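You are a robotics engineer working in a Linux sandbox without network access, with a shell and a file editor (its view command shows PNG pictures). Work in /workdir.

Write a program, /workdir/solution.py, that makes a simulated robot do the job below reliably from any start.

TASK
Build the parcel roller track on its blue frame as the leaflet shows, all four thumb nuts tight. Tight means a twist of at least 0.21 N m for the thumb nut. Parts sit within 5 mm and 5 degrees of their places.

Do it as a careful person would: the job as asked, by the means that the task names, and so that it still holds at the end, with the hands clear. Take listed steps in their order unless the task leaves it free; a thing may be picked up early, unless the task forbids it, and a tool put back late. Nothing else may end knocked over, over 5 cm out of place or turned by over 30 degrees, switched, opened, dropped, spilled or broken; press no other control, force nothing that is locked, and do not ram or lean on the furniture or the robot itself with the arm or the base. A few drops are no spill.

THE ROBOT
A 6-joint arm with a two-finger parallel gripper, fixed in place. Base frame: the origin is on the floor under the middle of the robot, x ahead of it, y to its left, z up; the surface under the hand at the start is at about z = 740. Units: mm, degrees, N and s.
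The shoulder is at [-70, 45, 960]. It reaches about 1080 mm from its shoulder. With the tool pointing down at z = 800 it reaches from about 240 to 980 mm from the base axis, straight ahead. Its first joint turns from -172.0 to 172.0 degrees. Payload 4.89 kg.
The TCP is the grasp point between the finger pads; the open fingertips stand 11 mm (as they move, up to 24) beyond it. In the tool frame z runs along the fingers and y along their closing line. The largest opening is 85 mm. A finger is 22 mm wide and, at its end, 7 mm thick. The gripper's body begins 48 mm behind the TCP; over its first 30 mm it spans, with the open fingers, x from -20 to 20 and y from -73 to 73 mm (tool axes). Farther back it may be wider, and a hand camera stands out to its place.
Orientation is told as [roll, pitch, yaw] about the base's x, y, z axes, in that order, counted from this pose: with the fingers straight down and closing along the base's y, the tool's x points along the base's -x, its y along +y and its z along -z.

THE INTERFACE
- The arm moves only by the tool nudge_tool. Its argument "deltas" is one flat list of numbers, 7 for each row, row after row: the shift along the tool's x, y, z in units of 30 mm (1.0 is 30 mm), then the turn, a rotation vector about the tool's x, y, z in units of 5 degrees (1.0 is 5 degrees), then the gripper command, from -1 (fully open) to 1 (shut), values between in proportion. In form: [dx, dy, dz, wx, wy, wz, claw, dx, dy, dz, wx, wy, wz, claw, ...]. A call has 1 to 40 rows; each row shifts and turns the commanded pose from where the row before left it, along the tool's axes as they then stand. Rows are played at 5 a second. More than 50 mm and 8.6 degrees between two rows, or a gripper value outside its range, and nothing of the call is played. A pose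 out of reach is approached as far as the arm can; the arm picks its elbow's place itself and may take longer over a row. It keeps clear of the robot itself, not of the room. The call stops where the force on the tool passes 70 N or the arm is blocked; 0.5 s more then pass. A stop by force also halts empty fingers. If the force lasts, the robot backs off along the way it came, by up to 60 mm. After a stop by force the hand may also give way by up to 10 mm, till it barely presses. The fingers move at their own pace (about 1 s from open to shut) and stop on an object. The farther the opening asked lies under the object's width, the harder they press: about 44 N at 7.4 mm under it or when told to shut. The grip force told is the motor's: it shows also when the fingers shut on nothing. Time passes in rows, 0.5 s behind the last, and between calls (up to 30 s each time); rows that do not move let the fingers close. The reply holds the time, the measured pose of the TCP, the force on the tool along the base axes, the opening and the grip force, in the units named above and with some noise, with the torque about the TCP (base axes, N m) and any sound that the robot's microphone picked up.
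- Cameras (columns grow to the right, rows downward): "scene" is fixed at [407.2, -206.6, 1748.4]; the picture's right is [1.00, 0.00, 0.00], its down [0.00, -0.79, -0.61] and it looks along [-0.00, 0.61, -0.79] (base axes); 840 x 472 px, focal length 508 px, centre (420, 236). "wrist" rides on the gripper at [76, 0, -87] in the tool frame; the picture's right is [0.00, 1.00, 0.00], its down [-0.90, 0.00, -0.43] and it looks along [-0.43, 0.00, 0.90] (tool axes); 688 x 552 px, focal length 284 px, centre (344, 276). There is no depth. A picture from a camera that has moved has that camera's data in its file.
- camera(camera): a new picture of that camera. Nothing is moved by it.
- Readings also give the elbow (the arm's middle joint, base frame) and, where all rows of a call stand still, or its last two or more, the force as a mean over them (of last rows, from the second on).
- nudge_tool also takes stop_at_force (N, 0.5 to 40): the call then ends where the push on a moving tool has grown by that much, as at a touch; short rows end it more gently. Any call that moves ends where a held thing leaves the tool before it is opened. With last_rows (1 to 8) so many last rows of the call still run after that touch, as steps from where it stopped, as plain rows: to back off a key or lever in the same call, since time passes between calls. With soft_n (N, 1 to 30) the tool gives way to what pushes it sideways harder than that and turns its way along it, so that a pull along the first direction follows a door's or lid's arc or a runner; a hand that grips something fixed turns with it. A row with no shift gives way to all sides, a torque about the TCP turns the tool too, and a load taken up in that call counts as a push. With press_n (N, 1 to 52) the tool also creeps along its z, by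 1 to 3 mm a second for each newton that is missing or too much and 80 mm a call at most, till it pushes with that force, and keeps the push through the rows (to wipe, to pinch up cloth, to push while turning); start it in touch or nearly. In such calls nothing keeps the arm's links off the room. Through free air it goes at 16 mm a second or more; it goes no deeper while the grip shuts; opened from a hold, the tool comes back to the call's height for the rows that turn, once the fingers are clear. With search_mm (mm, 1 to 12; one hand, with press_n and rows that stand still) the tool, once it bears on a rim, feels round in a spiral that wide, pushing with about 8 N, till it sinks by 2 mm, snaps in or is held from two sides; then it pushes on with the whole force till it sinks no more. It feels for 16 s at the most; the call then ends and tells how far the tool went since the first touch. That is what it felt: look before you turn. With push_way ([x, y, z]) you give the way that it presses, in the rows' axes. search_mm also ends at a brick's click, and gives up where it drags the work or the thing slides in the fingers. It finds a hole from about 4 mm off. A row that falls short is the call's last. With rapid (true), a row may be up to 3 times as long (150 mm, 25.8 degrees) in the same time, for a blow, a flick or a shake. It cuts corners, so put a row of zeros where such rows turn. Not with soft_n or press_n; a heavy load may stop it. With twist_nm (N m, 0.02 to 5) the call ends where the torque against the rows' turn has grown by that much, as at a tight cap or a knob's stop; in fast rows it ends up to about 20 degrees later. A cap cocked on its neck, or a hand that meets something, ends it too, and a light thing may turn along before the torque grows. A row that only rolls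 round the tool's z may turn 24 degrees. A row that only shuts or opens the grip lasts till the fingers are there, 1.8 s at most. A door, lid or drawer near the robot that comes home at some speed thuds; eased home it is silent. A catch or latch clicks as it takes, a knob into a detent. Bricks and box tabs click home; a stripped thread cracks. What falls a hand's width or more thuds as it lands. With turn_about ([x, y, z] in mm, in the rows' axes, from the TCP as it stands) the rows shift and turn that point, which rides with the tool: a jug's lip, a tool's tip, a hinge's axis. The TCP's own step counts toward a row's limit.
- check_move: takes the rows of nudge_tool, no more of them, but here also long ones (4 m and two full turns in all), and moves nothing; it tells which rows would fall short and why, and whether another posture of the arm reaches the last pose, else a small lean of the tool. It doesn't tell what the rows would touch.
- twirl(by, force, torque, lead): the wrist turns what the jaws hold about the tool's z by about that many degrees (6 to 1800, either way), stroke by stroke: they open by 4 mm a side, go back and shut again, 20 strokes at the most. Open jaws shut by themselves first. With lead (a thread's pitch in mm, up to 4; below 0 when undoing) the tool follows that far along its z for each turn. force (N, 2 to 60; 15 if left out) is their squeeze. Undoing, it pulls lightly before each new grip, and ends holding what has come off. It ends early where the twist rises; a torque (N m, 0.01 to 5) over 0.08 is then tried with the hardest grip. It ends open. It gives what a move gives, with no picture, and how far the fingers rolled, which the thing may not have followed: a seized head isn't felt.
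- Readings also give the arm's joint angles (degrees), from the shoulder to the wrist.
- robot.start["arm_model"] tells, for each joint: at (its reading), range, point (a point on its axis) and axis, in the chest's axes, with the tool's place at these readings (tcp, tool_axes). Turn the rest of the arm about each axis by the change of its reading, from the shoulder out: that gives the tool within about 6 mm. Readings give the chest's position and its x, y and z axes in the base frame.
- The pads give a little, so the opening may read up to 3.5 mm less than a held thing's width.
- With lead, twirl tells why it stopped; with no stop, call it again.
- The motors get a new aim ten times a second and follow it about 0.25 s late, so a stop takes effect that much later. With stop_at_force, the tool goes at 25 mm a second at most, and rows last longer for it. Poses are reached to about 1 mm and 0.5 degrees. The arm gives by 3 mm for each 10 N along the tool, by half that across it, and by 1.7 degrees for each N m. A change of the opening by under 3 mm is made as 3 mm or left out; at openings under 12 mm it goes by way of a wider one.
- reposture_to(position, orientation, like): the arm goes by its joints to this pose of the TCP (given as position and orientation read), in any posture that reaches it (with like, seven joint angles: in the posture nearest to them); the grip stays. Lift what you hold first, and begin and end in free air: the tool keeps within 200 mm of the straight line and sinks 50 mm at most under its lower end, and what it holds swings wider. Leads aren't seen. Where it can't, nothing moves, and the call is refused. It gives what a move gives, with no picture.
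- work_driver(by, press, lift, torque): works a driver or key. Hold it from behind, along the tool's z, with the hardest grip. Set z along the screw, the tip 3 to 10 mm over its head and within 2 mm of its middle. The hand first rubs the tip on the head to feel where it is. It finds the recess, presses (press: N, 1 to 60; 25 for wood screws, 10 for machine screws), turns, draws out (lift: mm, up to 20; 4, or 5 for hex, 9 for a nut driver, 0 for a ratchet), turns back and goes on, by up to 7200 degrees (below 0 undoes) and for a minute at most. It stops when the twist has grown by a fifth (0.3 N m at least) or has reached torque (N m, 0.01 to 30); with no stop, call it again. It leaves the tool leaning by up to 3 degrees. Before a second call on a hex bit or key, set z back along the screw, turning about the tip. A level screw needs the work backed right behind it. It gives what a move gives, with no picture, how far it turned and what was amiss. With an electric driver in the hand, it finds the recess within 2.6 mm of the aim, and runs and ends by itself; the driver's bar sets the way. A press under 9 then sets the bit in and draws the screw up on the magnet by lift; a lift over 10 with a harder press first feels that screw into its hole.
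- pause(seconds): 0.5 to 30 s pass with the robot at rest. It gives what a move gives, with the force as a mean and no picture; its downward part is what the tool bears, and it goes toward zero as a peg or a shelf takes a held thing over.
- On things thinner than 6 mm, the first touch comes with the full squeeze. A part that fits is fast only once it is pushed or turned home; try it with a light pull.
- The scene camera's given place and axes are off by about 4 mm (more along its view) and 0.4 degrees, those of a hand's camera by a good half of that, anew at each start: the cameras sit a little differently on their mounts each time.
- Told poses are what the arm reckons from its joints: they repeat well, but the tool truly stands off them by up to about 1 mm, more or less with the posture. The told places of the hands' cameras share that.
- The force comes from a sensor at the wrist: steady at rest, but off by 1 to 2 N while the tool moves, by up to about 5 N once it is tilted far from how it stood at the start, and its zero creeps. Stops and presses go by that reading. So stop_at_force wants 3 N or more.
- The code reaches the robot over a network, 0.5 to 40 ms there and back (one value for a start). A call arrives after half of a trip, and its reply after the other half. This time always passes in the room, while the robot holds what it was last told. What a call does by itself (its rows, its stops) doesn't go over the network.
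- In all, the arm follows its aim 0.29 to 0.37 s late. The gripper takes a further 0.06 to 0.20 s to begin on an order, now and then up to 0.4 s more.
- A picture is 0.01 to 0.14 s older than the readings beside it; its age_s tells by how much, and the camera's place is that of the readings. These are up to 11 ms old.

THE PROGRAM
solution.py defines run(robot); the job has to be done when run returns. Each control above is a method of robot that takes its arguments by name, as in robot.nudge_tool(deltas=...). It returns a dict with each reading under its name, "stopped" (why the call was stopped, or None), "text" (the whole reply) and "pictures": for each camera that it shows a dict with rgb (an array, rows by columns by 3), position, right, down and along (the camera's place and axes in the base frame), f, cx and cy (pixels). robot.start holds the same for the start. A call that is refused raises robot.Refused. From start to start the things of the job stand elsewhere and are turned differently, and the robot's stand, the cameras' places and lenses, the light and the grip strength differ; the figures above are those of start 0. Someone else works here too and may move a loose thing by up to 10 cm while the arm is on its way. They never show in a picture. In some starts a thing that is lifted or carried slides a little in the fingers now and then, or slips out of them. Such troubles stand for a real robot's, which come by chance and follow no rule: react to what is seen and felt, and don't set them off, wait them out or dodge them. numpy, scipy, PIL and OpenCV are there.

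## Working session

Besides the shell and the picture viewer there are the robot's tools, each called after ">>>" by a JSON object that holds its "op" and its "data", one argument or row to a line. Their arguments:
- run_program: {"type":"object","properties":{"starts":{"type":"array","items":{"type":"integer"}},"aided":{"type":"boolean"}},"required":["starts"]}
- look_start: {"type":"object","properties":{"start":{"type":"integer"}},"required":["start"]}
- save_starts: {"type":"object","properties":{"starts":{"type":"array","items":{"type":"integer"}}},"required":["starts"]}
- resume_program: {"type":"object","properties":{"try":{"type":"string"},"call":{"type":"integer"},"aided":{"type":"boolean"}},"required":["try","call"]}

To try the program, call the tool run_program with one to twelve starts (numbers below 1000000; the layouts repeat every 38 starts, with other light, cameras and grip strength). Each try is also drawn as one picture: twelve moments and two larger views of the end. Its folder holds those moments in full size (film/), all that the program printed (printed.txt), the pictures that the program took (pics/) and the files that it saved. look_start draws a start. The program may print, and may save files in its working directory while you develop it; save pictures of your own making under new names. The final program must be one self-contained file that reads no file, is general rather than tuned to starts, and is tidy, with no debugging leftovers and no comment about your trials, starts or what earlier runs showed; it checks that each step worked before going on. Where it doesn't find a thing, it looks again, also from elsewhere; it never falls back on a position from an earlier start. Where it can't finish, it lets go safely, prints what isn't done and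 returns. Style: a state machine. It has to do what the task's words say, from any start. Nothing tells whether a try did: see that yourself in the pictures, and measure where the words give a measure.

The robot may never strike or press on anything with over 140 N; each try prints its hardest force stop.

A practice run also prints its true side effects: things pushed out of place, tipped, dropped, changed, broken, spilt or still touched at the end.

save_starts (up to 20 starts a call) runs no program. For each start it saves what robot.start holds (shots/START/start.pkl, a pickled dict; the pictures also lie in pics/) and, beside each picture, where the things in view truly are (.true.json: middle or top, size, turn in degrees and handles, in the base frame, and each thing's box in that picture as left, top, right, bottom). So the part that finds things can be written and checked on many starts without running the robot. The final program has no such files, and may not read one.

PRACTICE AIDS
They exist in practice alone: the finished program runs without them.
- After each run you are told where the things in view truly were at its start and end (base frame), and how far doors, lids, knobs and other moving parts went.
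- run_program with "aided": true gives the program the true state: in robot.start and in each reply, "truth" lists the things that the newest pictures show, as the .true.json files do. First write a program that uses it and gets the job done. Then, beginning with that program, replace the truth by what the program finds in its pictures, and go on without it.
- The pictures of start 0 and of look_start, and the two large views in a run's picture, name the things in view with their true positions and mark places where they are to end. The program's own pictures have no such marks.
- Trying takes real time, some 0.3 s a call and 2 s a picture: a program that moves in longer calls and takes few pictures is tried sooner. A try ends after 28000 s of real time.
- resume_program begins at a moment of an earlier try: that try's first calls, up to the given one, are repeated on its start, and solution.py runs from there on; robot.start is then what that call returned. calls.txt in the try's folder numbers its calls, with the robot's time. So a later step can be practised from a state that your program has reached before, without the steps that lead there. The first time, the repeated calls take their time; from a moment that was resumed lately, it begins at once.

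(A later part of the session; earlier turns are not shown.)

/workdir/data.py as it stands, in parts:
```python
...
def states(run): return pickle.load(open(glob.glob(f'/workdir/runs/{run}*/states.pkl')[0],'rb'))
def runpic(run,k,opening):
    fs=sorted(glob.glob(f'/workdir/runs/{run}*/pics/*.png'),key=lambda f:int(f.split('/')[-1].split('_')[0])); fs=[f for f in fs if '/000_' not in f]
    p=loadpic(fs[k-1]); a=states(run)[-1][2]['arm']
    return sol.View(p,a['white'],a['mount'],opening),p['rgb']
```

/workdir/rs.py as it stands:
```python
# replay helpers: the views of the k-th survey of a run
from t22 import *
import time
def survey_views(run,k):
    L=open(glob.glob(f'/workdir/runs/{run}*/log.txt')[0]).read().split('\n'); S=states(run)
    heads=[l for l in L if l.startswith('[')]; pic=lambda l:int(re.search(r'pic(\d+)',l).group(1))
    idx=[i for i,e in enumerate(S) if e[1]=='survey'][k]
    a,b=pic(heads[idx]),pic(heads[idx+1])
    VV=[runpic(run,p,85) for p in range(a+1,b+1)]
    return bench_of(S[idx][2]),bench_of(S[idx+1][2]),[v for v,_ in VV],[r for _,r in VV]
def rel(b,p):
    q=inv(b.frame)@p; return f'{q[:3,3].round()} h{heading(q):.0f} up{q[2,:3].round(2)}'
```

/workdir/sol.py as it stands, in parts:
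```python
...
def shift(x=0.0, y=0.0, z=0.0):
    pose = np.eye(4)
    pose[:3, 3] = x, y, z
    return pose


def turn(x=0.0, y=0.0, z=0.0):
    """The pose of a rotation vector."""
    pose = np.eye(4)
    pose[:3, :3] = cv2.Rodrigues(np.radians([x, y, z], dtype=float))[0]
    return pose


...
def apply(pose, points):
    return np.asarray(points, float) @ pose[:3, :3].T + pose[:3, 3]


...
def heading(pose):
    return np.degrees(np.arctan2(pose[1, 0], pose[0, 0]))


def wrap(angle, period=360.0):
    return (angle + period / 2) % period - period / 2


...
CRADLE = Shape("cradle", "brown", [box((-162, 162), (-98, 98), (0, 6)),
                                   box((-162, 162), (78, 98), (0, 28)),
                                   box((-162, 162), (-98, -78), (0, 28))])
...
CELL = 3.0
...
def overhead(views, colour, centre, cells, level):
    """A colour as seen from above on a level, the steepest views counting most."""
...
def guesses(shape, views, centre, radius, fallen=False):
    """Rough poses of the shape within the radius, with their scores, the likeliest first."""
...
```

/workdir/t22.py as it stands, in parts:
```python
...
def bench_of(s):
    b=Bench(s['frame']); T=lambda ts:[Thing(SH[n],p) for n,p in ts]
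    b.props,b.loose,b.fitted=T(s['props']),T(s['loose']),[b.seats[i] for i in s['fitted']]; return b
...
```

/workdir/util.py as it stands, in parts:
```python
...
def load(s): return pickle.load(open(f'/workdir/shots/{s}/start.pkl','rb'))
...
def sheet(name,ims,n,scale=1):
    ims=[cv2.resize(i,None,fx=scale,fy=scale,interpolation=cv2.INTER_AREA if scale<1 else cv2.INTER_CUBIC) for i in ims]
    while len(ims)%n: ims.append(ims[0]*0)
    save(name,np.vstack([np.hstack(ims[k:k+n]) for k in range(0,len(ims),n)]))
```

View /workdir/runs/048_start260/film.png

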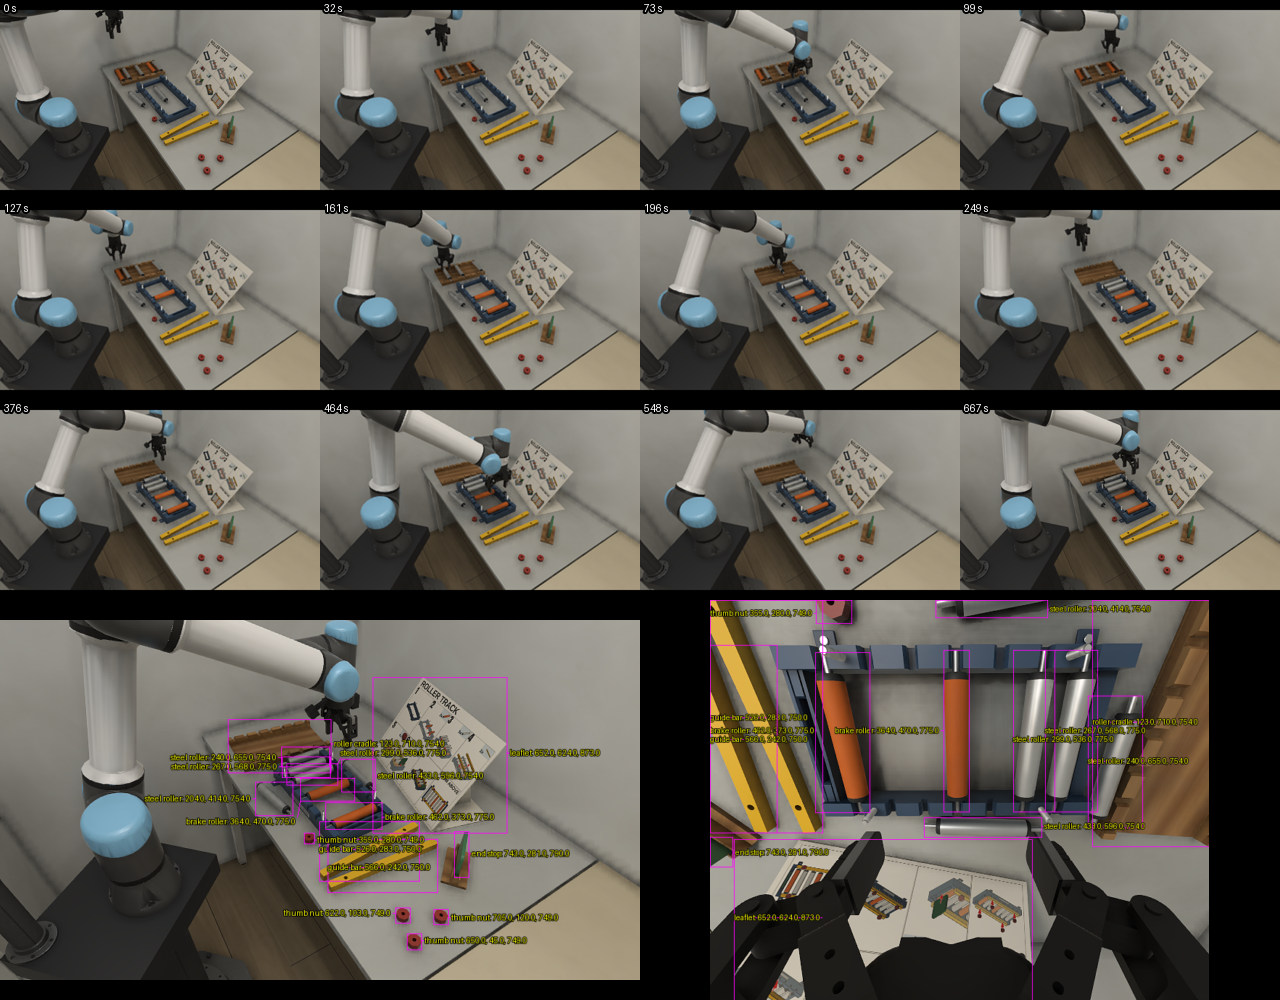

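```bash
cd /workdir; cat src/f_plan.py; cat > t48.py <<'X'
from rs import *
run='048_start260'
S=states(run); n=sum(e[1]=='survey' for e in S)
for k in range(n):
    b0,b,V,R=survey_views(run,k)
    print(k,len(V),[(t.shape.name,rel(b,t.pose)) for t in b.props])
ims=[]
for p in (70,71,83,84):
    v,r=runpic(run,p,85); ims.append(r)
sheet('s.png',ims,2,1)
X
python3 t48.py
```

```text
# ------------------------------------------------------------------------------------ planning

SHOULDER = np.array([60.0, 0.0, 960.0])
POLE_SWING = -106.0
UP = np.array([0.0, 0.0, 1.0])
TRAVEL_Z = BENCH_Z + 103
DRAW_BACK = 46.0
DRAG_OPENINGS = {BRAKE: 45, STEEL: 45, BAR: 45, NUT: 0, STOP: 45}


class Posture:
    """How the arm stands for a tool pose: its stretch, its wrist's roll and balls along its links."""

    def __init__(self, tool):
        along = tool[:3, 2]
        wrist = tool[:3, 3] - 242 * along - SHOULDER
        self.radius = norm(wrist[:2])
        swing = np.arctan2(wrist[1], wrist[0]) - np.arcsin(min(1, 134 / self.radius))
        left = np.array([-np.sin(swing), np.cos(swing), 0])
        ahead = unit(np.cross(along, left))
        forearm = wrist - 134 * left - 100 * ahead
        self.swing, self.span = np.degrees(swing), norm(forearm)
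        self.roll = np.degrees(np.arctan2(tool[:3, 1] @ ahead, -tool[:3, 0] @ ahead))
        self.balls = SHOULDER + [wrist + 60 * along, wrist, wrist - 100 * ahead, forearm + 67 * left,
                                 forearm, 0.9 * forearm + 15 * UP]
        self.sound = (175 < self.span < 803 and self.radius > 255 and abs(self.roll) < 165
                      and self.swing > POLE_SWING and self.balls[1:, 2].min() > BENCH_Z + 140)


def eased(tool):
    """A tool pose moved a little way from the nearest limit of the arm's reach."""
    posture = Posture(tool)
    if posture.swing < POLE_SWING + 2:
        return turn(z=1.5) @ tool
    return shift(*tool[:2, 3] * (0.02 if posture.radius < 350 else -0.01)) @ tool


def path(start, goal, pace, swing=8.4):
    """Poses along a straight line, turning the way round that the wrist allows."""
    first, last = Posture(start), Posture(goal)
    wanted = (last.swing - first.swing) - (last.roll - first.roll)
    yaw = wanted + wrap(heading(goal @ turn(z=90)) - heading(start @ turn(z=90)) - wanted)
    tilt = gap(start, turn(z=-yaw) @ goal)[3:]
    line = goal[:3, 3] - start[:3, 3]
    count = int(max(norm(line) / pace, (abs(yaw) + norm(tilt)) / swing)) + 1
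    poses = [turn(z=yaw * part) @ start @ turn(*tilt * part) for part in np.arange(1, count + 1) / count]
    for k, pose in enumerate(poses, 1):
        pose[:3, 3] = start[:3, 3] + line * k / count
    return poses


@lru_cache(maxsize=None)
def hand_wire(opening):
    return np.vstack([solid.wire for solid in finger_solids(opening) + PALM])


@lru_cache(maxsize=None)
def pad_corners(*openings):
    return np.vstack([solid.corners for opening in openings for solid in finger_solids(opening)[:2]])


def headroom(tool, points, things):
    """The room between the tall things and the arm, with points that ride on the tool."""
    points, balls = apply(tool, points), Posture(tool).balls
    return min(min(thing.distance(points), thing.distance(balls) - 56)
               for thing in things if thing.shape in (LEAFLET, WALLS))


def finger_room(tool, opening, obstacles, behind=0):
    """The room between the hand, on its way in along its axis, and a cloud of obstacle points."""
    points = apply(inv(tool), obstacles)
    points = points[(abs(points[:, :2] - (30, 0)) < 90).all(1) & (points[:, 2] < 36)]
    room = 12.0
    for solid in finger_solids(opening, behind) + PALM:
        near = ((points > solid.corners.min(0) - room) & (points < solid.corners.max(0) + room)).all(1)
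        room = solid.distance(points[near]).min(initial=room)
    return room


def raised(tool, points):
    """The tool's pose lifted, if need be, till points that ride on it pass over the low things."""
    return shift(z=max(0, TRAVEL_Z - apply(tool, points)[:, 2].min())) @ tool


def route(start, goal, points, things, frame):
    """Waypoints that keep clear of the leaflet: the straight way, or one bent toward the robot."""
    def drawn_in(tool):
        return shift(*-frame[:3, 1] * np.clip(apply(inv(frame), tool[:3, 3])[1] + 20, 0, None)) @ tool

    def room(waypoints):
        poses = [pose for a, b in zip([start, *waypoints], waypoints) for pose in path(a, b, 35, 15)]
        return min(15, *(headroom(pose, points, things) for pose in poses))

    first, last = raised(start, points), raised(goal, points)
    sag = shift(z=max(raised(pose, points)[2, 3] - pose[2, 3] for pose in path(first, last, 50, 15)))
    first, last = sag @ first, sag @ last
    best, most = None, -np.inf
    for middle in [], [drawn_in(first)], [drawn_in(last)], [drawn_in(first), drawn_in(last)]:
        waypoints = [first, *middle, last, goal]
        if (free := room(waypoints)) > most + 1:
            best, most = waypoints, free
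        if most >= 15:
            break
    return best if most > min(0, room([start]) - 1) else None


def width(shape, in_hand):
    """How wide a part is between the fingers."""
    upright, sideways = {BAR: (20, 20), NUT: (27, 18), STOP: (8, WIDE_OPEN)}.get(shape, (28, 28))
    return sideways if abs(in_hand[1, 2]) > 0.7 else upright


def setting_down(shape, in_hand):
    """How a held part is let go so that it comes to rest upright, or a quarter turn nearer to that.

    Returns the tool's attitude, the part's attitude at rest, and the quarter turns still lacking.
    """
    if width(shape, in_hand) == WIDE_OPEN:
        rest = turn(x=-90 * np.sign(in_hand[2, 1]))
        return rest @ inv(shift(*-in_hand[:3, 3]) @ in_hand), rest, 0
    most_tilt, topples = (58, 34) if shape is BAR else (45, 25)
    angle = np.degrees(np.arccos(np.clip(-in_hand[2, 2], -1, 1)))
    axis = unit(np.cross(UP, in_hand[:3, 2]))
    quarters = max(0, int(np.ceil((angle - most_tilt - topples) / 90)))
    angle -= 90 * quarters
    rest = HAND_DOWN @ turn(*axis * angle) @ shift(*-in_hand[:3, 3]) @ in_hand
    return HAND_DOWN @ turn(*axis * np.clip(angle, -most_tilt, most_tilt)), rest, quarters


@dataclass
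class Grasp:
    """A way to hold a part: spin turns the part onto itself, and tool is the tool's pose on it then.

    The slack is how far the fingers may stay short of that pose.
    """
    spin: np.ndarray
    tool: np.ndarray
    width: int
    opening: int
    slack: float
    cost: float
    fit_for_seat: bool

    def on(self, part):
        return part.pose @ self.spin @ self.tool


def holds(shape):
    """Rows of (offset from the middle, roll, pitch, how far the fingertips reach past the middle)."""
    pitches = 0, -10, 10, -20, 20, -30, 30
    if shape in ROLLERS:
        return [*itertools.product((0, -15, 15, -30, 30, -45, 45, -56, 56), (0,), pitches, (8, 5, 3)),
                *itertools.product((0, -30, 30, -56, 56), (0,), (0, -20, 20), (0, -3))]
    if shape is BAR:
        return [*itertools.product((18, 35, 55, 75, 100), (0,), pitches, (3, 0)),
                *itertools.product((0, 25, 50, 75, 100), (-90, 90), (0,), (-4,))]
    if shape is NUT:
        overturned = [sign * pitch for pitch in range(45, 181, 15) for sign in (1, -1)]
        return [*itertools.product((0, -4, -8), (0,), pitches, (5, 1)),
                *itertools.product((0,), (0,), overturned, (5, 1)),
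                *itertools.product((0,), (-90, 90), (0,), (3, -2, -5))]
    slanted = [sign * pitch for pitch in (42, 47, 52, 60, 66, 90, 135, 180) for sign in (1, -1)]
    return [*itertools.product((0, -20, 20), (0,), pitches, (-12, -22)),
            *itertools.product((0,), (0,), slanted, (-26,)),
            *itertools.product((-25, -10, 5), (-90, 90), (45,), (-8.3,)),
            *itertools.product((-25, -10), (-90, 90), (30,), (-4.2,))]


@lru_cache(maxsize=None)
def grasps(shape):
    """The ways to hold a shape, each with a cost for how awkward it is."""
    spins = [turn(z=yaw) for yaw in range(0, 360, 45 if shape is NUT else 180)]
    if shape in ROLLERS or shape is BAR:
        rolls = (0, 180) if shape is BAR else (0, -8, 8, -16, 16, -22, 22, -30, 30, -38, 38)
        spins = [spin @ turn(x=roll) for spin in spins for roll in rolls]
    margins = {BAR: (12, 6), NUT: (12, 6), STOP: (22, 12)}.get(shape, (10, 6))
    found, best_depth = [], holds(shape)[0][3]
    for offset, roll, pitch, depth in holds(shape):
        tool = shift(-offset) @ turn(x=roll) @ HAND_DOWN @ turn(y=pitch)
        across = width(shape, inv(tool))
        tool = tool @ shift(z=depth - fingertip(across))
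        cost = ((offset / (2.4 if shape is NUT else 15)) ** 2 + min(abs(pitch) / 20, 2) ** 2
                + 0.6 * abs(best_depth - depth) + 40 * setting_down(shape, inv(tool))[2])
        exact = {NUT: pitch == roll == offset == 0, BAR: offset < 60 and abs(pitch + roll) <= 20,
                 STOP: True}.get(shape, depth > 0)
        openings = sorted({min(across + margin, WIDE_OPEN) for margin in margins}, reverse=True)
        slack = max(2.5, depth + (3 if shape is BAR else -2))
        found += [Grasp(spin, tool, across, opening, slack, cost + 1.5 * rank, exact)
                  for spin in spins for rank, opening in enumerate(openings)]
    return found


def ranked_grasps(part):
    """The grasps that come from above, as (cost, grasp), the easiest first."""
    ranked, resting = [], rests(part.shape, part.pose)
    floor = min(BENCH_Z, part.skin[:, 2].min())
    for grasp in grasps(part.shape):
        if grasp.width == WIDE_OPEN and not resting:
            continue
        tool = grasp.on(part)
        tilt = np.degrees(np.arccos(np.clip(-tool[2, 2], -1, 1)))
        if tilt < 50 and apply(tool, pad_corners(grasp.opening, grasp.width))[:, 2].min() > floor + 2:
            ranked.append((grasp.cost + (tilt / 11) ** 2, grasp))
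    return sorted(ranked, key=lambda entry: entry[0])


def cloud(things, centre):
    """Points on the things round a place."""
    points = np.vstack([thing.skin for thing in things if thing.shape is not WALLS])
    return points[norm(points[:, :2] - centre[:2], axis=1) < 240]


def lookouts(tool):
    """The far and the near pose from which the hand looks at what it is about to take."""
    near = tool @ shift(z=-DRAW_BACK)
    return shift(z=80) @ near, near


def grasp_room(tool, opening, things, obstacles):
    """The least room that the hand has on its way to a grasp; below zero if the arm can't make it."""
    stations = tool, shift(z=35) @ tool, *lookouts(tool), shift(z=25) @ lookouts(tool)[0]
    if not all(Posture(station).sound for station in stations):
        return -np.inf
    room = finger_room(tool, opening, obstacles, 60)
    if room > 0:
        room = min(room, *(headroom(station, hand_wire(opening), things) / 3 for station in stations))
    return room


def seatings(shape, in_hand, seat):
    """The tool poses that bring a held part to its seat."""
    poses = [seat @ turn(z=yaw) @ inv(in_hand) for yaw in range(0, 360, 45 if shape is NUT else 180)]
    return [pose for pose in poses
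            if all(Posture(station).sound for station in (pose, lookouts(pose)[1], shift(z=110) @ pose))]


def choose_grasp(part, things, now, surcharge=lambda grasp: 0):
    """The easiest grasp that has room, or None, with its cost."""
    obstacles, roll = cloud(things, part.place), Posture(now).roll
    best, least = None, np.inf
    for cost, grasp in ranked_grasps(part):
        if cost > least:
            break
        room = grasp_room(grasp.on(part), grasp.opening, things, obstacles)
        if room > 0.3:
            posture = Posture(grasp.on(part))
            cost += (1.5 * max(0, 4 - room) ** 2 + abs(posture.roll - roll) / 200
                     + max(0, posture.span - 780) / 12 + max(0, POLE_SWING + 3 - posture.swing) * 2)
            if cost < least and (cost := cost + surcharge(grasp)) < least:
                best, least = grasp, cost
    return best, least
0 6 [('leaflet', '[ -0. 240.   0.] h-14 up[ 0. -0.  1.]'), ('cradle', '[-347.  -76.    0.] h85 up[-0. -0.  1.]'), ('slotted block', '[401. 134.   0.] h126 up[-0.  0.  1.]')]
1 11 [('leaflet', '[ -0. 240.   0.] h-14 up[ 0. -0.  1.]'), ('cradle', '[-347.  -76.    0.] h85 up[-0. -0.  1.]'), ('slotted block', '[402. 134.   0.] h127 up[-0.  0.  1.]')]
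2 11 [('leaflet', '[ -0. 240.   0.] h-14 up[ 0. -0.  1.]'), ('cradle', '[-347.  -76.    0.] h85 up[-0. -0.  1.]'), ('slotted block', '[402. 134.   0.] h127 up[-0.  0.  1.]')]
3 11 [('leaflet', '[ -0. 240.   0.] h-14 up[ 0. -0.  1.]'), ('cradle', '[-347.  -76.    0.] h85 up[-0. -0.  1.]'), ('slotted block', '[401. 134.   0.] h127 up[-0.  0.  1.]')]
4 11 [('leaflet', '[ -0. 240.   0.] h-14 up[ 0. -0.  1.]'), ('cradle', '[-347.  -76.    0.] h85 up[-0. -0.  1.]'), ('slotted block', '[402. 134.   0.] h127 up[-0.  0.  1.]')]
5 11 [('leaflet', '[ -0. 240.   0.] h-14 up[ 0. -0.  1.]'), ('cradle', '[-347.  -76.    0.] h85 up[-0. -0.  1.]'), ('slotted block', '[402. 134.   0.] h127 up[-0.  0.  1.]')]
6 11 [('leaflet', '[ -0. 240.   0.] h-14 up[ 0. -0.  1.]'), ('cradle', '[-347.  -76.    0.] h85 up[-0. -0.  1.]'), ('slotted block', '[402. 134.   0.] h127 up[-0.  0.  1.]')]
```

View /workdir/v/s.png

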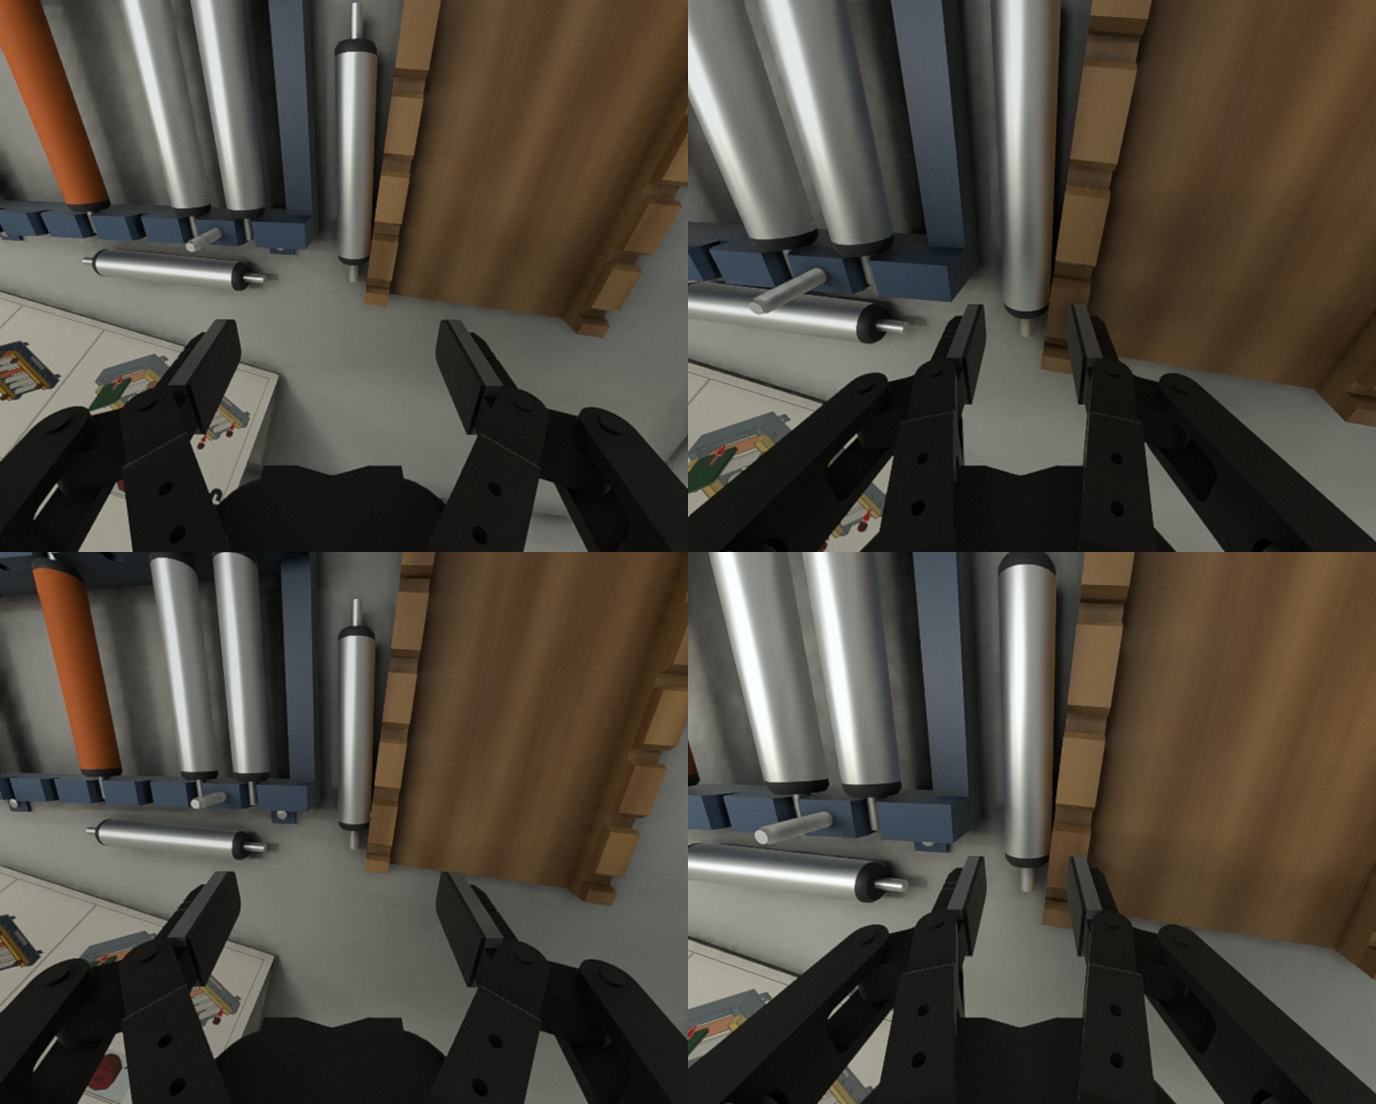

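```bash
cd /workdir; cat src/d_fit.py | sed -n 1,153p; ls runs/048_start260; ls shots | wc -l; cat shots/0/pics/*scene*.true.json 2>/dev/null | head -c 600
```

```text
# ------------------------------------------------------------------------------------ model fits
# A shape is fitted to pictures by its marks: points on its edges, each with the direction in the
# picture in which its colour should end.


def outward(view, pose, directions):
    return unit((directions @ pose[:3, :3].T @ view.pose[:3, :3])[:, :2])


def outline_marks(view, solids, pose):
    """The marks on the silhouette of the solids taken together."""
    points, first, second = np.concatenate([solid.edges for solid in solids], axis=1)
    sight = apply(inv(pose), view.pose[:3, 3]) - points
    a, b = (first * sight).sum(1, keepdims=True), (second * sight).sum(1, keepdims=True)
    keep = (a * b < 0)[:, 0]
    points, normals = points[keep], outward(view, pose, (abs(b) * first + abs(a) * second)[keep])
    if len(solids) > 1:
        covered, pixels = view.cover(solids, pose), view.project(apply(pose, points))
        along = normals[:, ::-1] * (1, -1)
        keep = sample(covered, pixels - 2.5 * normals) > 0.9
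        for out, aside in (2, -2), (2, 2), (4, 0):
            keep &= sample(covered, pixels + out * normals + aside * along) < 0.4
        points, normals = points[keep], normals[keep]
    return points, normals


def ring_marks(view, pose, points, tangents, away):
    """The marks on a circle whose colour ends in the direction away."""
    across = np.cross(tangents, apply(inv(pose), view.pose[:3, 3]) - points)
    return points, outward(view, pose, across * np.sign((across * away).sum(1, keepdims=True)))


def bore_marks(view, shape, pose):
    eye = apply(inv(pose), view.pose[:3, 3])
    spokes = np.c_[circle(1, 20), np.zeros(20)]
    for x, radius, mouth in shape.bores:
        middle = np.array([x, 0, mouth * np.sign(eye[2])])
        if unit(eye - middle)[2] * np.sign(eye[2]) > 0.3:
            points = middle + radius * spokes
            yield (*ring_marks(view, pose, points, np.cross(spokes, (0, 0, 1)), -spokes), "bore")


def cap_marks(view, pose):
    """Both borders of a roller's black end caps, without the part that the axle covers."""
    eye = apply(inv(pose), view.pose[:3, 3])
    spokes = np.c_[np.zeros(48), circle(1, 48)]
    tangents, facing = np.cross(spokes, (1, 0, 0)), spokes @ unit(eye * (0, 1, 1))
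    for end in (-1, 1):
        axis, near = np.array([end, 0, 0]), facing > 0.35
        yield (*ring_marks(view, pose, 14 * spokes[near] + TUBE_END * axis, tangents[near], -axis), "cap")
        rim = (facing * np.sign(CAP_END - end * eye[0]) > 0.35) & (abs(facing) < 0.9)
        rim[1::2] = False
        yield (*ring_marks(view, pose, CAP_RADIUS * spokes[rim] + CAP_END * axis, tangents[rim], axis), "cap")


def marks(view, shape, pose):
    points, normals = outline_marks(view, shape.solids, pose)
    if shape in ROLLERS:
        flank = abs(points[:, 0]) < 66
        return [(points[flank], normals[flank], shape.colour), *cap_marks(view, pose)]
    return [(points, normals, shape.colour), *bore_marks(view, shape, pose)]


def find_edges(view, colour, pixels, normals, reach):
    """How far along its normal each mark finds the end of its colour, and whether it does."""
    offsets = np.arange(-reach - 2, reach + 2.1, 0.5)
    lines = pixels[:, None] + offsets[:, None] * normals[:, None]
    rgb = sample(view.rgb, lines)
    slope = norm(rgb[:, 2:] - rgb[:, :-2], axis=2)
    if colour == "grey":
        drop = ramp(slope[:, 3:-3], 0.02, 0.08)
    else:
        profile = sample(view.map(colour), lines)
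        drop = np.clip(profile[:, :-8] - profile[:, 8:], -1, 1)
        drop = np.maximum(drop, -0.8 * drop) if colour == "bore" else drop
    score = drop * np.sqrt(slope[:, 3:-3]) * np.exp(-0.5 * (offsets[4:-4] / reach) ** 2)
    rows, best = np.arange(len(pixels)), score.argmax(1)
    weights = slope[rows[:, None], best[:, None] + np.arange(7)]
    weights = np.maximum(weights - 0.3 * weights.max(1, keepdims=True), 1e-9)
    centroid = weights @ np.arange(-1.5, 1.6, 0.5) / weights.sum(1)
    return offsets[4:-4][best] + centroid, drop[rows, best] > 0.5


def match(view, shape, pose, reach, others):
    """Rows of (point, normal, found pixel, whether found) for the marks that can be seen."""
    groups = marks(view, shape, pose)
    points, normals = np.vstack([g[0] for g in groups]), np.vstack([g[1] for g in groups])
    colours = np.hstack([np.full(len(g[0]), g[2]) for g in groups])
    placed = apply(pose, points)
    pixels = view.project(placed)
    seen = (view.local(placed)[:, 2] > 25) & (sample(view.clear, pixels) > 0.99)
    eye = view.pose[:3, 3]
    for thing in others:
        if seen.any():
            blends = thing.shape is shape and shape is not STEEL
            seen[seen] = ~thing.hides(eye, eye + (placed[seen] - eye) * (2 if blends else 1))
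    rows = np.c_[points, normals, pixels, np.zeros(len(points))]
    for colour in set(colours[seen]):
        chosen = seen & (colours == colour)
        offsets, rows[chosen, 7] = find_edges(view, colour, pixels[chosen], normals[chosen], reach)
        rows[chosen, 5:7] += offsets[:, None] * normals[chosen]
    return rows[seen]


def linearise(view, pose, rows):
    """The marks' errors in pixels, and their slopes by the shape's pose and by the camera's."""
    points, normals, edges = rows[:, :3], rows[:, 3:5], rows[:, 5:7]
    placed = apply(pose, points)
    local = view.local(placed)
    errors = ((view.project(placed) - edges) * normals).sum(1)
    by_camera = np.c_[normals, -(normals * local[:, :2]).sum(1) / local[:, 2]] * view.focal / local[:, 2:]
    by_shape = by_camera @ view.pose[:3, :3].T @ pose[:3, :3]
    return errors, np.c_[by_shape, np.radians(np.cross(points, by_shape)),
                         -by_camera, -np.radians(np.cross(local, by_camera))]


@dataclass
class Fit:
    """The share is that of the marks that lie on edges; the agreement stresses a long part's ends."""
    pose: np.ndarray
    mount: np.ndarray
    marks: int
    share: float
    agreement: float


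def fit(shape, guess, views, spread, reaches, others=(), mount_spread=(0,) * 6):
    """Moves a shape from its guess, held back by spread, till its marks lie on the edges seen.

    Marks behind the other things, or in front of one of the same colour, are left out. With a
    mount_spread, the pose of the camera on its mount is corrected too.
    """
    stiffness = 1 / np.maximum(np.r_[spread, mount_spread], 1e-4) ** 2
    state, cameras, errors = np.zeros(12), [view.pose for view in views], np.zeros(0)
    for reach in reaches:
        matches = [match(view, shape, guess @ step(state), reach, others) for view in views]
        found = np.vstack(matches)[:, 7]
        for scale in reach / 2, reach / 3, reach / 4:
            parts = [linearise(view, guess @ step(state), rows) for view, rows in zip(views, matches)]
            errors, slopes = np.hstack([p[0] for p in parts]), np.vstack([p[1] for p in parts])
            weighted = slopes.T * found / (1 + (errors / scale) ** 2)
            state -= np.linalg.solve(weighted @ slopes + np.diag(stiffness),
                                     weighted @ errors + stiffness * state)
            for view, camera in zip(views, cameras):
                view.pose = camera @ step(state[6:])
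    agreeing = found * (abs(errors) < 1.0)
    agreement = share = agreeing.sum() / max(len(errors), 1)
    if shape in (BAR, *ROLLERS):
        lengthwise = abs(slopes[:, 0]) > 0.4 * norm(slopes[:, :3], axis=1)
        agreement = (share + agreeing[lengthwise].sum() / max(lengthwise.sum(), 8)) / 2
    return Fit(guess @ step(state), step(state[6:]), len(errors), share, agreement)

calls.txt
film
film.png
log.txt
pics
printed.txt
solution.py
states.pkl
38
{"time_s": 0.0, "things": [{"name": "steel roller", "centre": [241.0, 912.0, 754.0], "size": [28.0, 190.0, 28.0], "yaw": -146.0, "tilt": 0, "foot_top_z": [740.0, 768.0], "box": [348, 121, 383, 159]}, {"name": "steel roller", "centre": [34.0, 635.0, 763.0], "size": [28.0, 190.0, 28.0], "yaw": 56.0, "tilt": 0, "foot_top_z": [749.0, 777.0], "box": [253, 194, 305, 228]}, {"name": "steel roller", "centre": [260.0, 378.0, 754.0], "size": [28.0, 190.0, 28.0], "yaw": -136.0, "tilt": 0, "foot_top_z": [740.0, 768.0], "box": [330, 273, 387, 327]}, {"name": "brake roller", "centre": [141.0, 793.0, 763.0],
```

```bash
cd /workdir; cat > t49.py <<'X'
from rs import *
import json,glob
def cradle_truth(layout):
    for f in glob.glob(f'shots/{layout}/pics/*.true.json'):
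        T=json.load(open(f))['things']
        for t in T:
            if t['name']=='roller cradle': return shift(*t['centre'][:2],740)@turn(z=t['yaw']),t['size']
    return None,None
if __name__=='__main__':
  for d in sorted(glob.glob('runs/04[5-8]_*')):
    run=d.split('/')[1]; s=int(run.split('start')[1]); T,size=cradle_truth(s%38)
    S=states(run); b=bench_of(S[-1][2]); c=[t for t in b.props if t.shape is CRADLE]
    if T is None: print(run,'no truth',[rel(b,t.pose) for t in c]); continue
    print(run,size,[(apply(inv(T),t.place)[:2].round(),round(wrap(heading(t.pose)-heading(T),180),1)) for t in c])
X
python3 t49.py
```

```text
045_start228 [324.0, 196.0, 28.0] [(array([1., 0.]), np.float64(-0.1))]
045_start229 no truth ['[-325.   -9.    0.] h90 up[-0. -0.  1.]']
045_start230 [324.0, 196.0, 28.0] [(array([-0., -0.]), np.float64(-0.1))]
045_start231 no truth ['[-368.  -29.    0.] h93 up[-0.  0.  1.]']
045_start232 no truth ['[-360.  -20.   -1.] h-98 up[0. 0. 1.]']
045_start233 [324.0, 196.0, 28.0] [(array([-1.,  1.]), np.float64(0.4))]
045_start234 no truth ['[-309.  -39.    1.] h88 up[ 0. -0.  1.]']
045_start235 no truth ['[-356.    4.    0.] h-100 up[0. 0. 1.]']
045_start236 no truth ['[-325.  -10.    1.] h-90 up[-0.  0.  1.]']
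045_start237 no truth ['[-349.  -26.    0.] h-96 up[ 0. -0.  1.]']
046_start238 no truth ['[-336.   85.   -0.] h86 up[-0. -0.  1.]']
046_start239 no truth ['[-336.  -22.   -0.] h-96 up[0. 0. 1.]']
046_start240 [324.0, 196.0, 28.0] [(array([-22.,   0.]), np.float64(0.3))]
046_start241 no truth ['[-357.  -27.    0.] h87 up[-0. -0.  1.]']
046_start242 [324.0, 196.0, 28.0] [(array([-1.,  0.]), np.float64(-0.2))]
046_start243 no truth ['[-351.  -41.   -0.] h88 up[0. 0. 1.]']
046_start244 [324.0, 196.0, 28.0] [(array([-0., -1.]), np.float64(-0.2))]
046_start245 no truth ['[-348.   30.    0.] h86 up[-0.  0.  1.]']
046_start246 [324.0, 196.0, 28.0] [(array([-0.,  1.]), np.float64(-0.4))]
046_start247 [324.0, 196.0, 28.0] [(array([-25.,   1.]), np.float64(0.6))]
047_start248 no truth ['[-361.  -26.    1.] h90 up[-0. -0.  1.]']
047_start249 no truth ['[-303.  -31.   -0.] h-97 up[0. 0. 1.]']
047_start250 no truth ['[-348.  -44.    1.] h84 up[-0.  0.  1.]']
047_start251 no truth ['[-315.   -6.    1.] h85 up[-0.  0.  1.]']
047_start252 [324.0, 196.0, 28.0] [(array([-0., -0.]), np.float64(0.1))]
047_start253 no truth ['[-340.  -34.   -1.] h89 up[-0. -0.  1.]']
047_start254 no truth ['[-299.  -34.   -0.] h88 up[-0. -0.  1.]']
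047_start255 [324.0, 196.0, 28.0] [(array([-22.,   1.]), np.float64(0.0))]
047_start256 [324.0, 196.0, 28.0] [(array([ 0., -0.]), np.float64(0.2))]
047_start257 no truth ['[-359.  -26.    0.] h91 up[-0.  0.  1.]']
048_start258 no truth ['[-373.   -4.    1.] h91 up[-0. -0.  1.]']
048_start259 [324.0, 196.0, 28.0] [(array([-27.,  -0.]), np.float64(0.2))]
048_start260 [324.0, 196.0, 28.0] [(array([-76.,   0.]), np.float64(0.3))]
048_start261 [324.0, 196.0, 28.0] [(array([-1., -1.]), np.float64(0.4))]
048_start262 no truth ['[-352.   97.    0.] h-94 up[-0.  0.  1.]']
048_start263 no truth ['[-345.  -24.    1.] h-92 up[0. 0. 1.]']
048_start264 [324.0, 196.0, 28.0] [(array([-1., -1.]), np.float64(-0.1))]
048_start265 no truth ['[-366.  -37.    0.] h91 up[-0. -0.  1.]']
048_start266 [324.0, 196.0, 28.0] [(array([-1.,  0.]), np.float64(0.0))]
048_start267 no truth ['[-325.  -10.    0.] h90 up[-0.  0.  1.]']
```

```bash
cd /workdir; cat src/c_vision.py | sed -n 1,103p; cat > t50.py <<'X'
from rs import *
import pickle
ims=[]
for run in ['048_start260','048_start259','046_start247','046_start238','048_start262','045_start228','047_start248','047_start253']:
    b0,b,V,R=survey_views(run,0)
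    # the first survey also uses the frame views
    c=[t for t in b.props if t.shape is CRADLE][0]
    centre=apply(b.frame,(-340,0,0)); cells=90
    m=overhead(V,'brown',centre,cells,15)
    im=cv2.cvtColor(np.uint8(np.clip(m,0,1)*255),cv2.COLOR_GRAY2RGB); im=cv2.resize(im,None,fx=2.5,fy=2.5)
    def draw(p,col):
        pts=apply(p,[(-162,-98,0),(162,-98,0),(162,98,0),(-162,98,0)])[:,:2]
        cv2.polylines(im,[np.int32(((pts-centre[:2])/CELL+cells+.5)*2.5)],True,col,1)
    draw(c.pose,(255,0,0))
    G=guesses(CRADLE,V,apply(b.frame,(0,100,0)),680)
    for s,g in G[:1]: draw(g,(0,255,0))
    print(run,[(round(float(s),2),rel(b,g)) for s,g in G[:3]])
    ims.append(im)
sheet('s.png',ims,4,1)
X
python3 t50.py
```

```text
# ------------------------------------------------------------------------------------ pictures


def ramp(values, zero, one):
    return np.clip((values - zero) / (one - zero), 0, 1)


def dip(light):
    """The brightness relative to what lies round a thin dark line."""
    return light / cv2.morphologyEx(light, cv2.MORPH_CLOSE, np.ones((9, 9)))


def sample(image, pixels):
    """Reads an image at an array of (column, row); zero outside it."""
    flat = np.float32(pixels).reshape(-1, 2)
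    padded = np.resize(flat, (len(flat) // 4096 + 1, 4096, 2)) if len(flat) > 4096 else flat[None]
    if not len(flat):
        return np.zeros(pixels.shape[:-1] + image.shape[2:], image.dtype)
    values = cv2.remap(image, padded, None, cv2.INTER_LINEAR).reshape(-1, *image.shape[2:])
    return values[:len(flat)].reshape(pixels.shape[:-1] + image.shape[2:])


def bench_white(picture):
    """The colour of the grey bench in a picture that mostly shows it."""
    pixels = picture["rgb"][:300:4, ::4].reshape(-1, 3).astype(np.float32)
    pixels = pixels[pixels.min(1) > 55]
    white = np.median(pixels, axis=0)
    for _ in range(3):
        tinted = pixels / white
        white = np.median(pixels[tinted.max(1) < 1.15 * tinted.min(1)], axis=0)
    return white


class View:
    """A picture with its camera's pose, its colours told relative to the bench."""

    def __init__(self, picture, white, mount=np.eye(4), opening=None):
        axes = np.column_stack([picture["right"], picture["down"], picture["along"]])
        self.told = shift(*picture["position"])
        self.told[:3, :3] = Rotation.from_matrix(axes).as_matrix()
        self.pose = self.told @ mount
        self.focal = picture["f"]
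        self.centre = np.array([picture["cx"], picture["cy"]]) - 0.5
        self.rgb = picture["rgb"].astype(np.float32) / white
        self.clear = np.zeros(self.rgb.shape[:2], np.float32)
        self.clear[3:-3, 3:-3] = 1
        self.maps = {}
        if opening is not None:
            self.tool = self.told @ inv(CAMERA_IN_TOOL)
            fingers = self.cover(finger_solids(round(opening)) + PALM[:1], self.tool)
            self.clear *= 1 - cv2.dilate(fingers, np.ones((7, 7)))
            self.clear[476:] = 0

    def local(self, points):
        return (points - self.pose[:3, 3]) @ self.pose[:3, :3]

    def project(self, points):
        local = self.local(points)
        return self.centre + self.focal * local[..., :2] / np.maximum(local[..., 2:], 1)

    def cover(self, solids, pose):
        """The part of the picture that the solids take up."""
        mask = np.zeros_like(self.clear)
        for solid in solids:
            points = apply(pose, solid.wire)
            points = points[self.local(points)[:, 2] > 15]
            if len(points) > 2:
                outline = cv2.convexHull(np.int32(self.project(points) * 8))
                cv2.fillConvexPoly(mask, outline, 1, shift=3)
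        return mask

    @cached_property
    def tones(self):
        """Logarithms of red over green and of green over blue, and the brightest channel."""
        red, green, blue = cv2.split(cv2.GaussianBlur(self.rgb, (0, 0), 0.7) + 0.02)
        return np.log(red / green), np.log(green / blue), np.maximum(np.maximum(red, green), blue)

    def map(self, colour):
        """How much each pixel is of that colour. Only the last three maps are kept."""
        if colour not in self.maps:
            self.maps = dict(list(self.maps.items())[-2:])
            self.maps[colour] = np.float32(COLOURS[colour](*self.tones))
        return self.maps[colour]


CAMERA_IN_TOOL = shift(75.6, 0, -86.5) @ turn(y=-25.45) @ turn(z=90)
COLOURS = {
    "blue": lambda u, v, light: ramp(-u - v, 0.12, 0.24) * ramp(v, 0.02, -0.05),
    "red": lambda u, v, light: ramp(u, 0.18, 0.33) * ramp(0.45 * u - v, 0.0, 0.08),
    "orange": lambda u, v, light: ramp(u, 0.42, 0.55) * ramp(v - 0.5 * u, 0, 0.1) * ramp(1.6 * u - v, 0, 0.1),
    "yellow": lambda u, v, light: ramp(v - 2 * u, 0.0, 0.15) * ramp(v, 0.42, 0.58) * ramp(u, 0.05, 0.12),
    "green": lambda u, v, light: ramp(-u, 0.06, 0.16) * ramp(v, 0.04, 0.12),
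    "brown": lambda u, v, light: (ramp(u, 0.14, 0.2) * ramp(u, 0.5, 0.42) * ramp(v - 0.6 * u, 0, 0.05)
                                  * ramp(2.2 * u - v, 0, 0.1)),
    "grey": lambda u, v, light: ramp(abs(u) + abs(v), 0.25, 0.12) * ramp(light, 0.4, 0.6),
    "black": lambda u, v, light: (np.maximum(ramp(light, 0.5, 0.25), ramp(dip(light), 0.85, 0.5))
                                  * ramp(abs(u) + abs(v), 0.5, 0.25)),
    "cap": lambda u, v, light: 0.7 * ramp(dip(light), 0.85, 0.5) - np.log(light) / 0.7,
    "ink": lambda u, v, light: ramp(abs(u) + abs(v), 0.12, 0.25),
    "lit": lambda u, v, light: np.log(light) / 0.5,
    "bore": lambda u, v, light: np.log(light) / 0.5,
}
048_start260 [(0.58, '[-336.   33.    0.] h84 up[-0. -0.  1.]'), (0.57, '[-343.  -29.    0.] h84 up[-0. -0.  1.]'), (0.54, '[-348.  -80.    0.] h84 up[-0. -0.  1.]')]
048_start259 [(0.6, '[-339.  -65.    0.] h90 up[-0.  0.  1.]'), (0.56, '[-339.   -2.    0.] h90 up[-0.  0.  1.]'), (0.45, '[-339. -161.    0.] h90 up[-0.  0.  1.]')]
046_start247 [(0.57, '[-377.   13.    0.] h-96 up[-0.  0.  1.]'), (0.56, '[-368.   73.    0.] h-96 up[-0.  0.  1.]'), (0.48, '[-361.  121.    0.] h-99 up[-0.  0.  1.]')]
046_start238 [(0.66, '[-335.   79.   -0.] h87 up[-0. -0.  1.]'), (0.56, '[-330.  169.   -0.] h87 up[-0. -0.  1.]'), (0.51, '[-327.  220.   -0.] h87 up[-0. -0.  1.]')]
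048_start262 [(0.68, '[-352.   89.   -0.] h-93 up[-0.  0.  1.]'), (0.51, '[-359.   20.   -0.] h-93 up[-0.  0.  1.]'), (0.44, '[-345.  229.    0.] h-93 up[-0.  0.  1.]')]
045_start228 [(0.71, '[-368.  -28.   -0.] h102 up[-0.  0.  1.]'), (0.53, '[-386.   54.   -0.] h102 up[-0.  0.  1.]'), (0.51, '[-342. -149.    0.] h102 up[-0.  0.  1.]')]
047_start248 [(0.7, '[-360.  -32.    1.] h90 up[-0. -0.  1.]'), (0.51, '[-360. -104.    1.] h90 up[-0. -0.  1.]'), (0.49, '[-357. -153.    1.] h93 up[-0. -0.  1.]')]
047_start253 [(0.72, '[-339.  -39.   -1.] h90 up[-0. -0.  1.]'), (0.54, '[-339. -114.   -1.] h90 up[-0. -0.  1.]'), (0.48, '[-276.  -56.   -1.] h-180 up[-0.  0.  1.]')]
```

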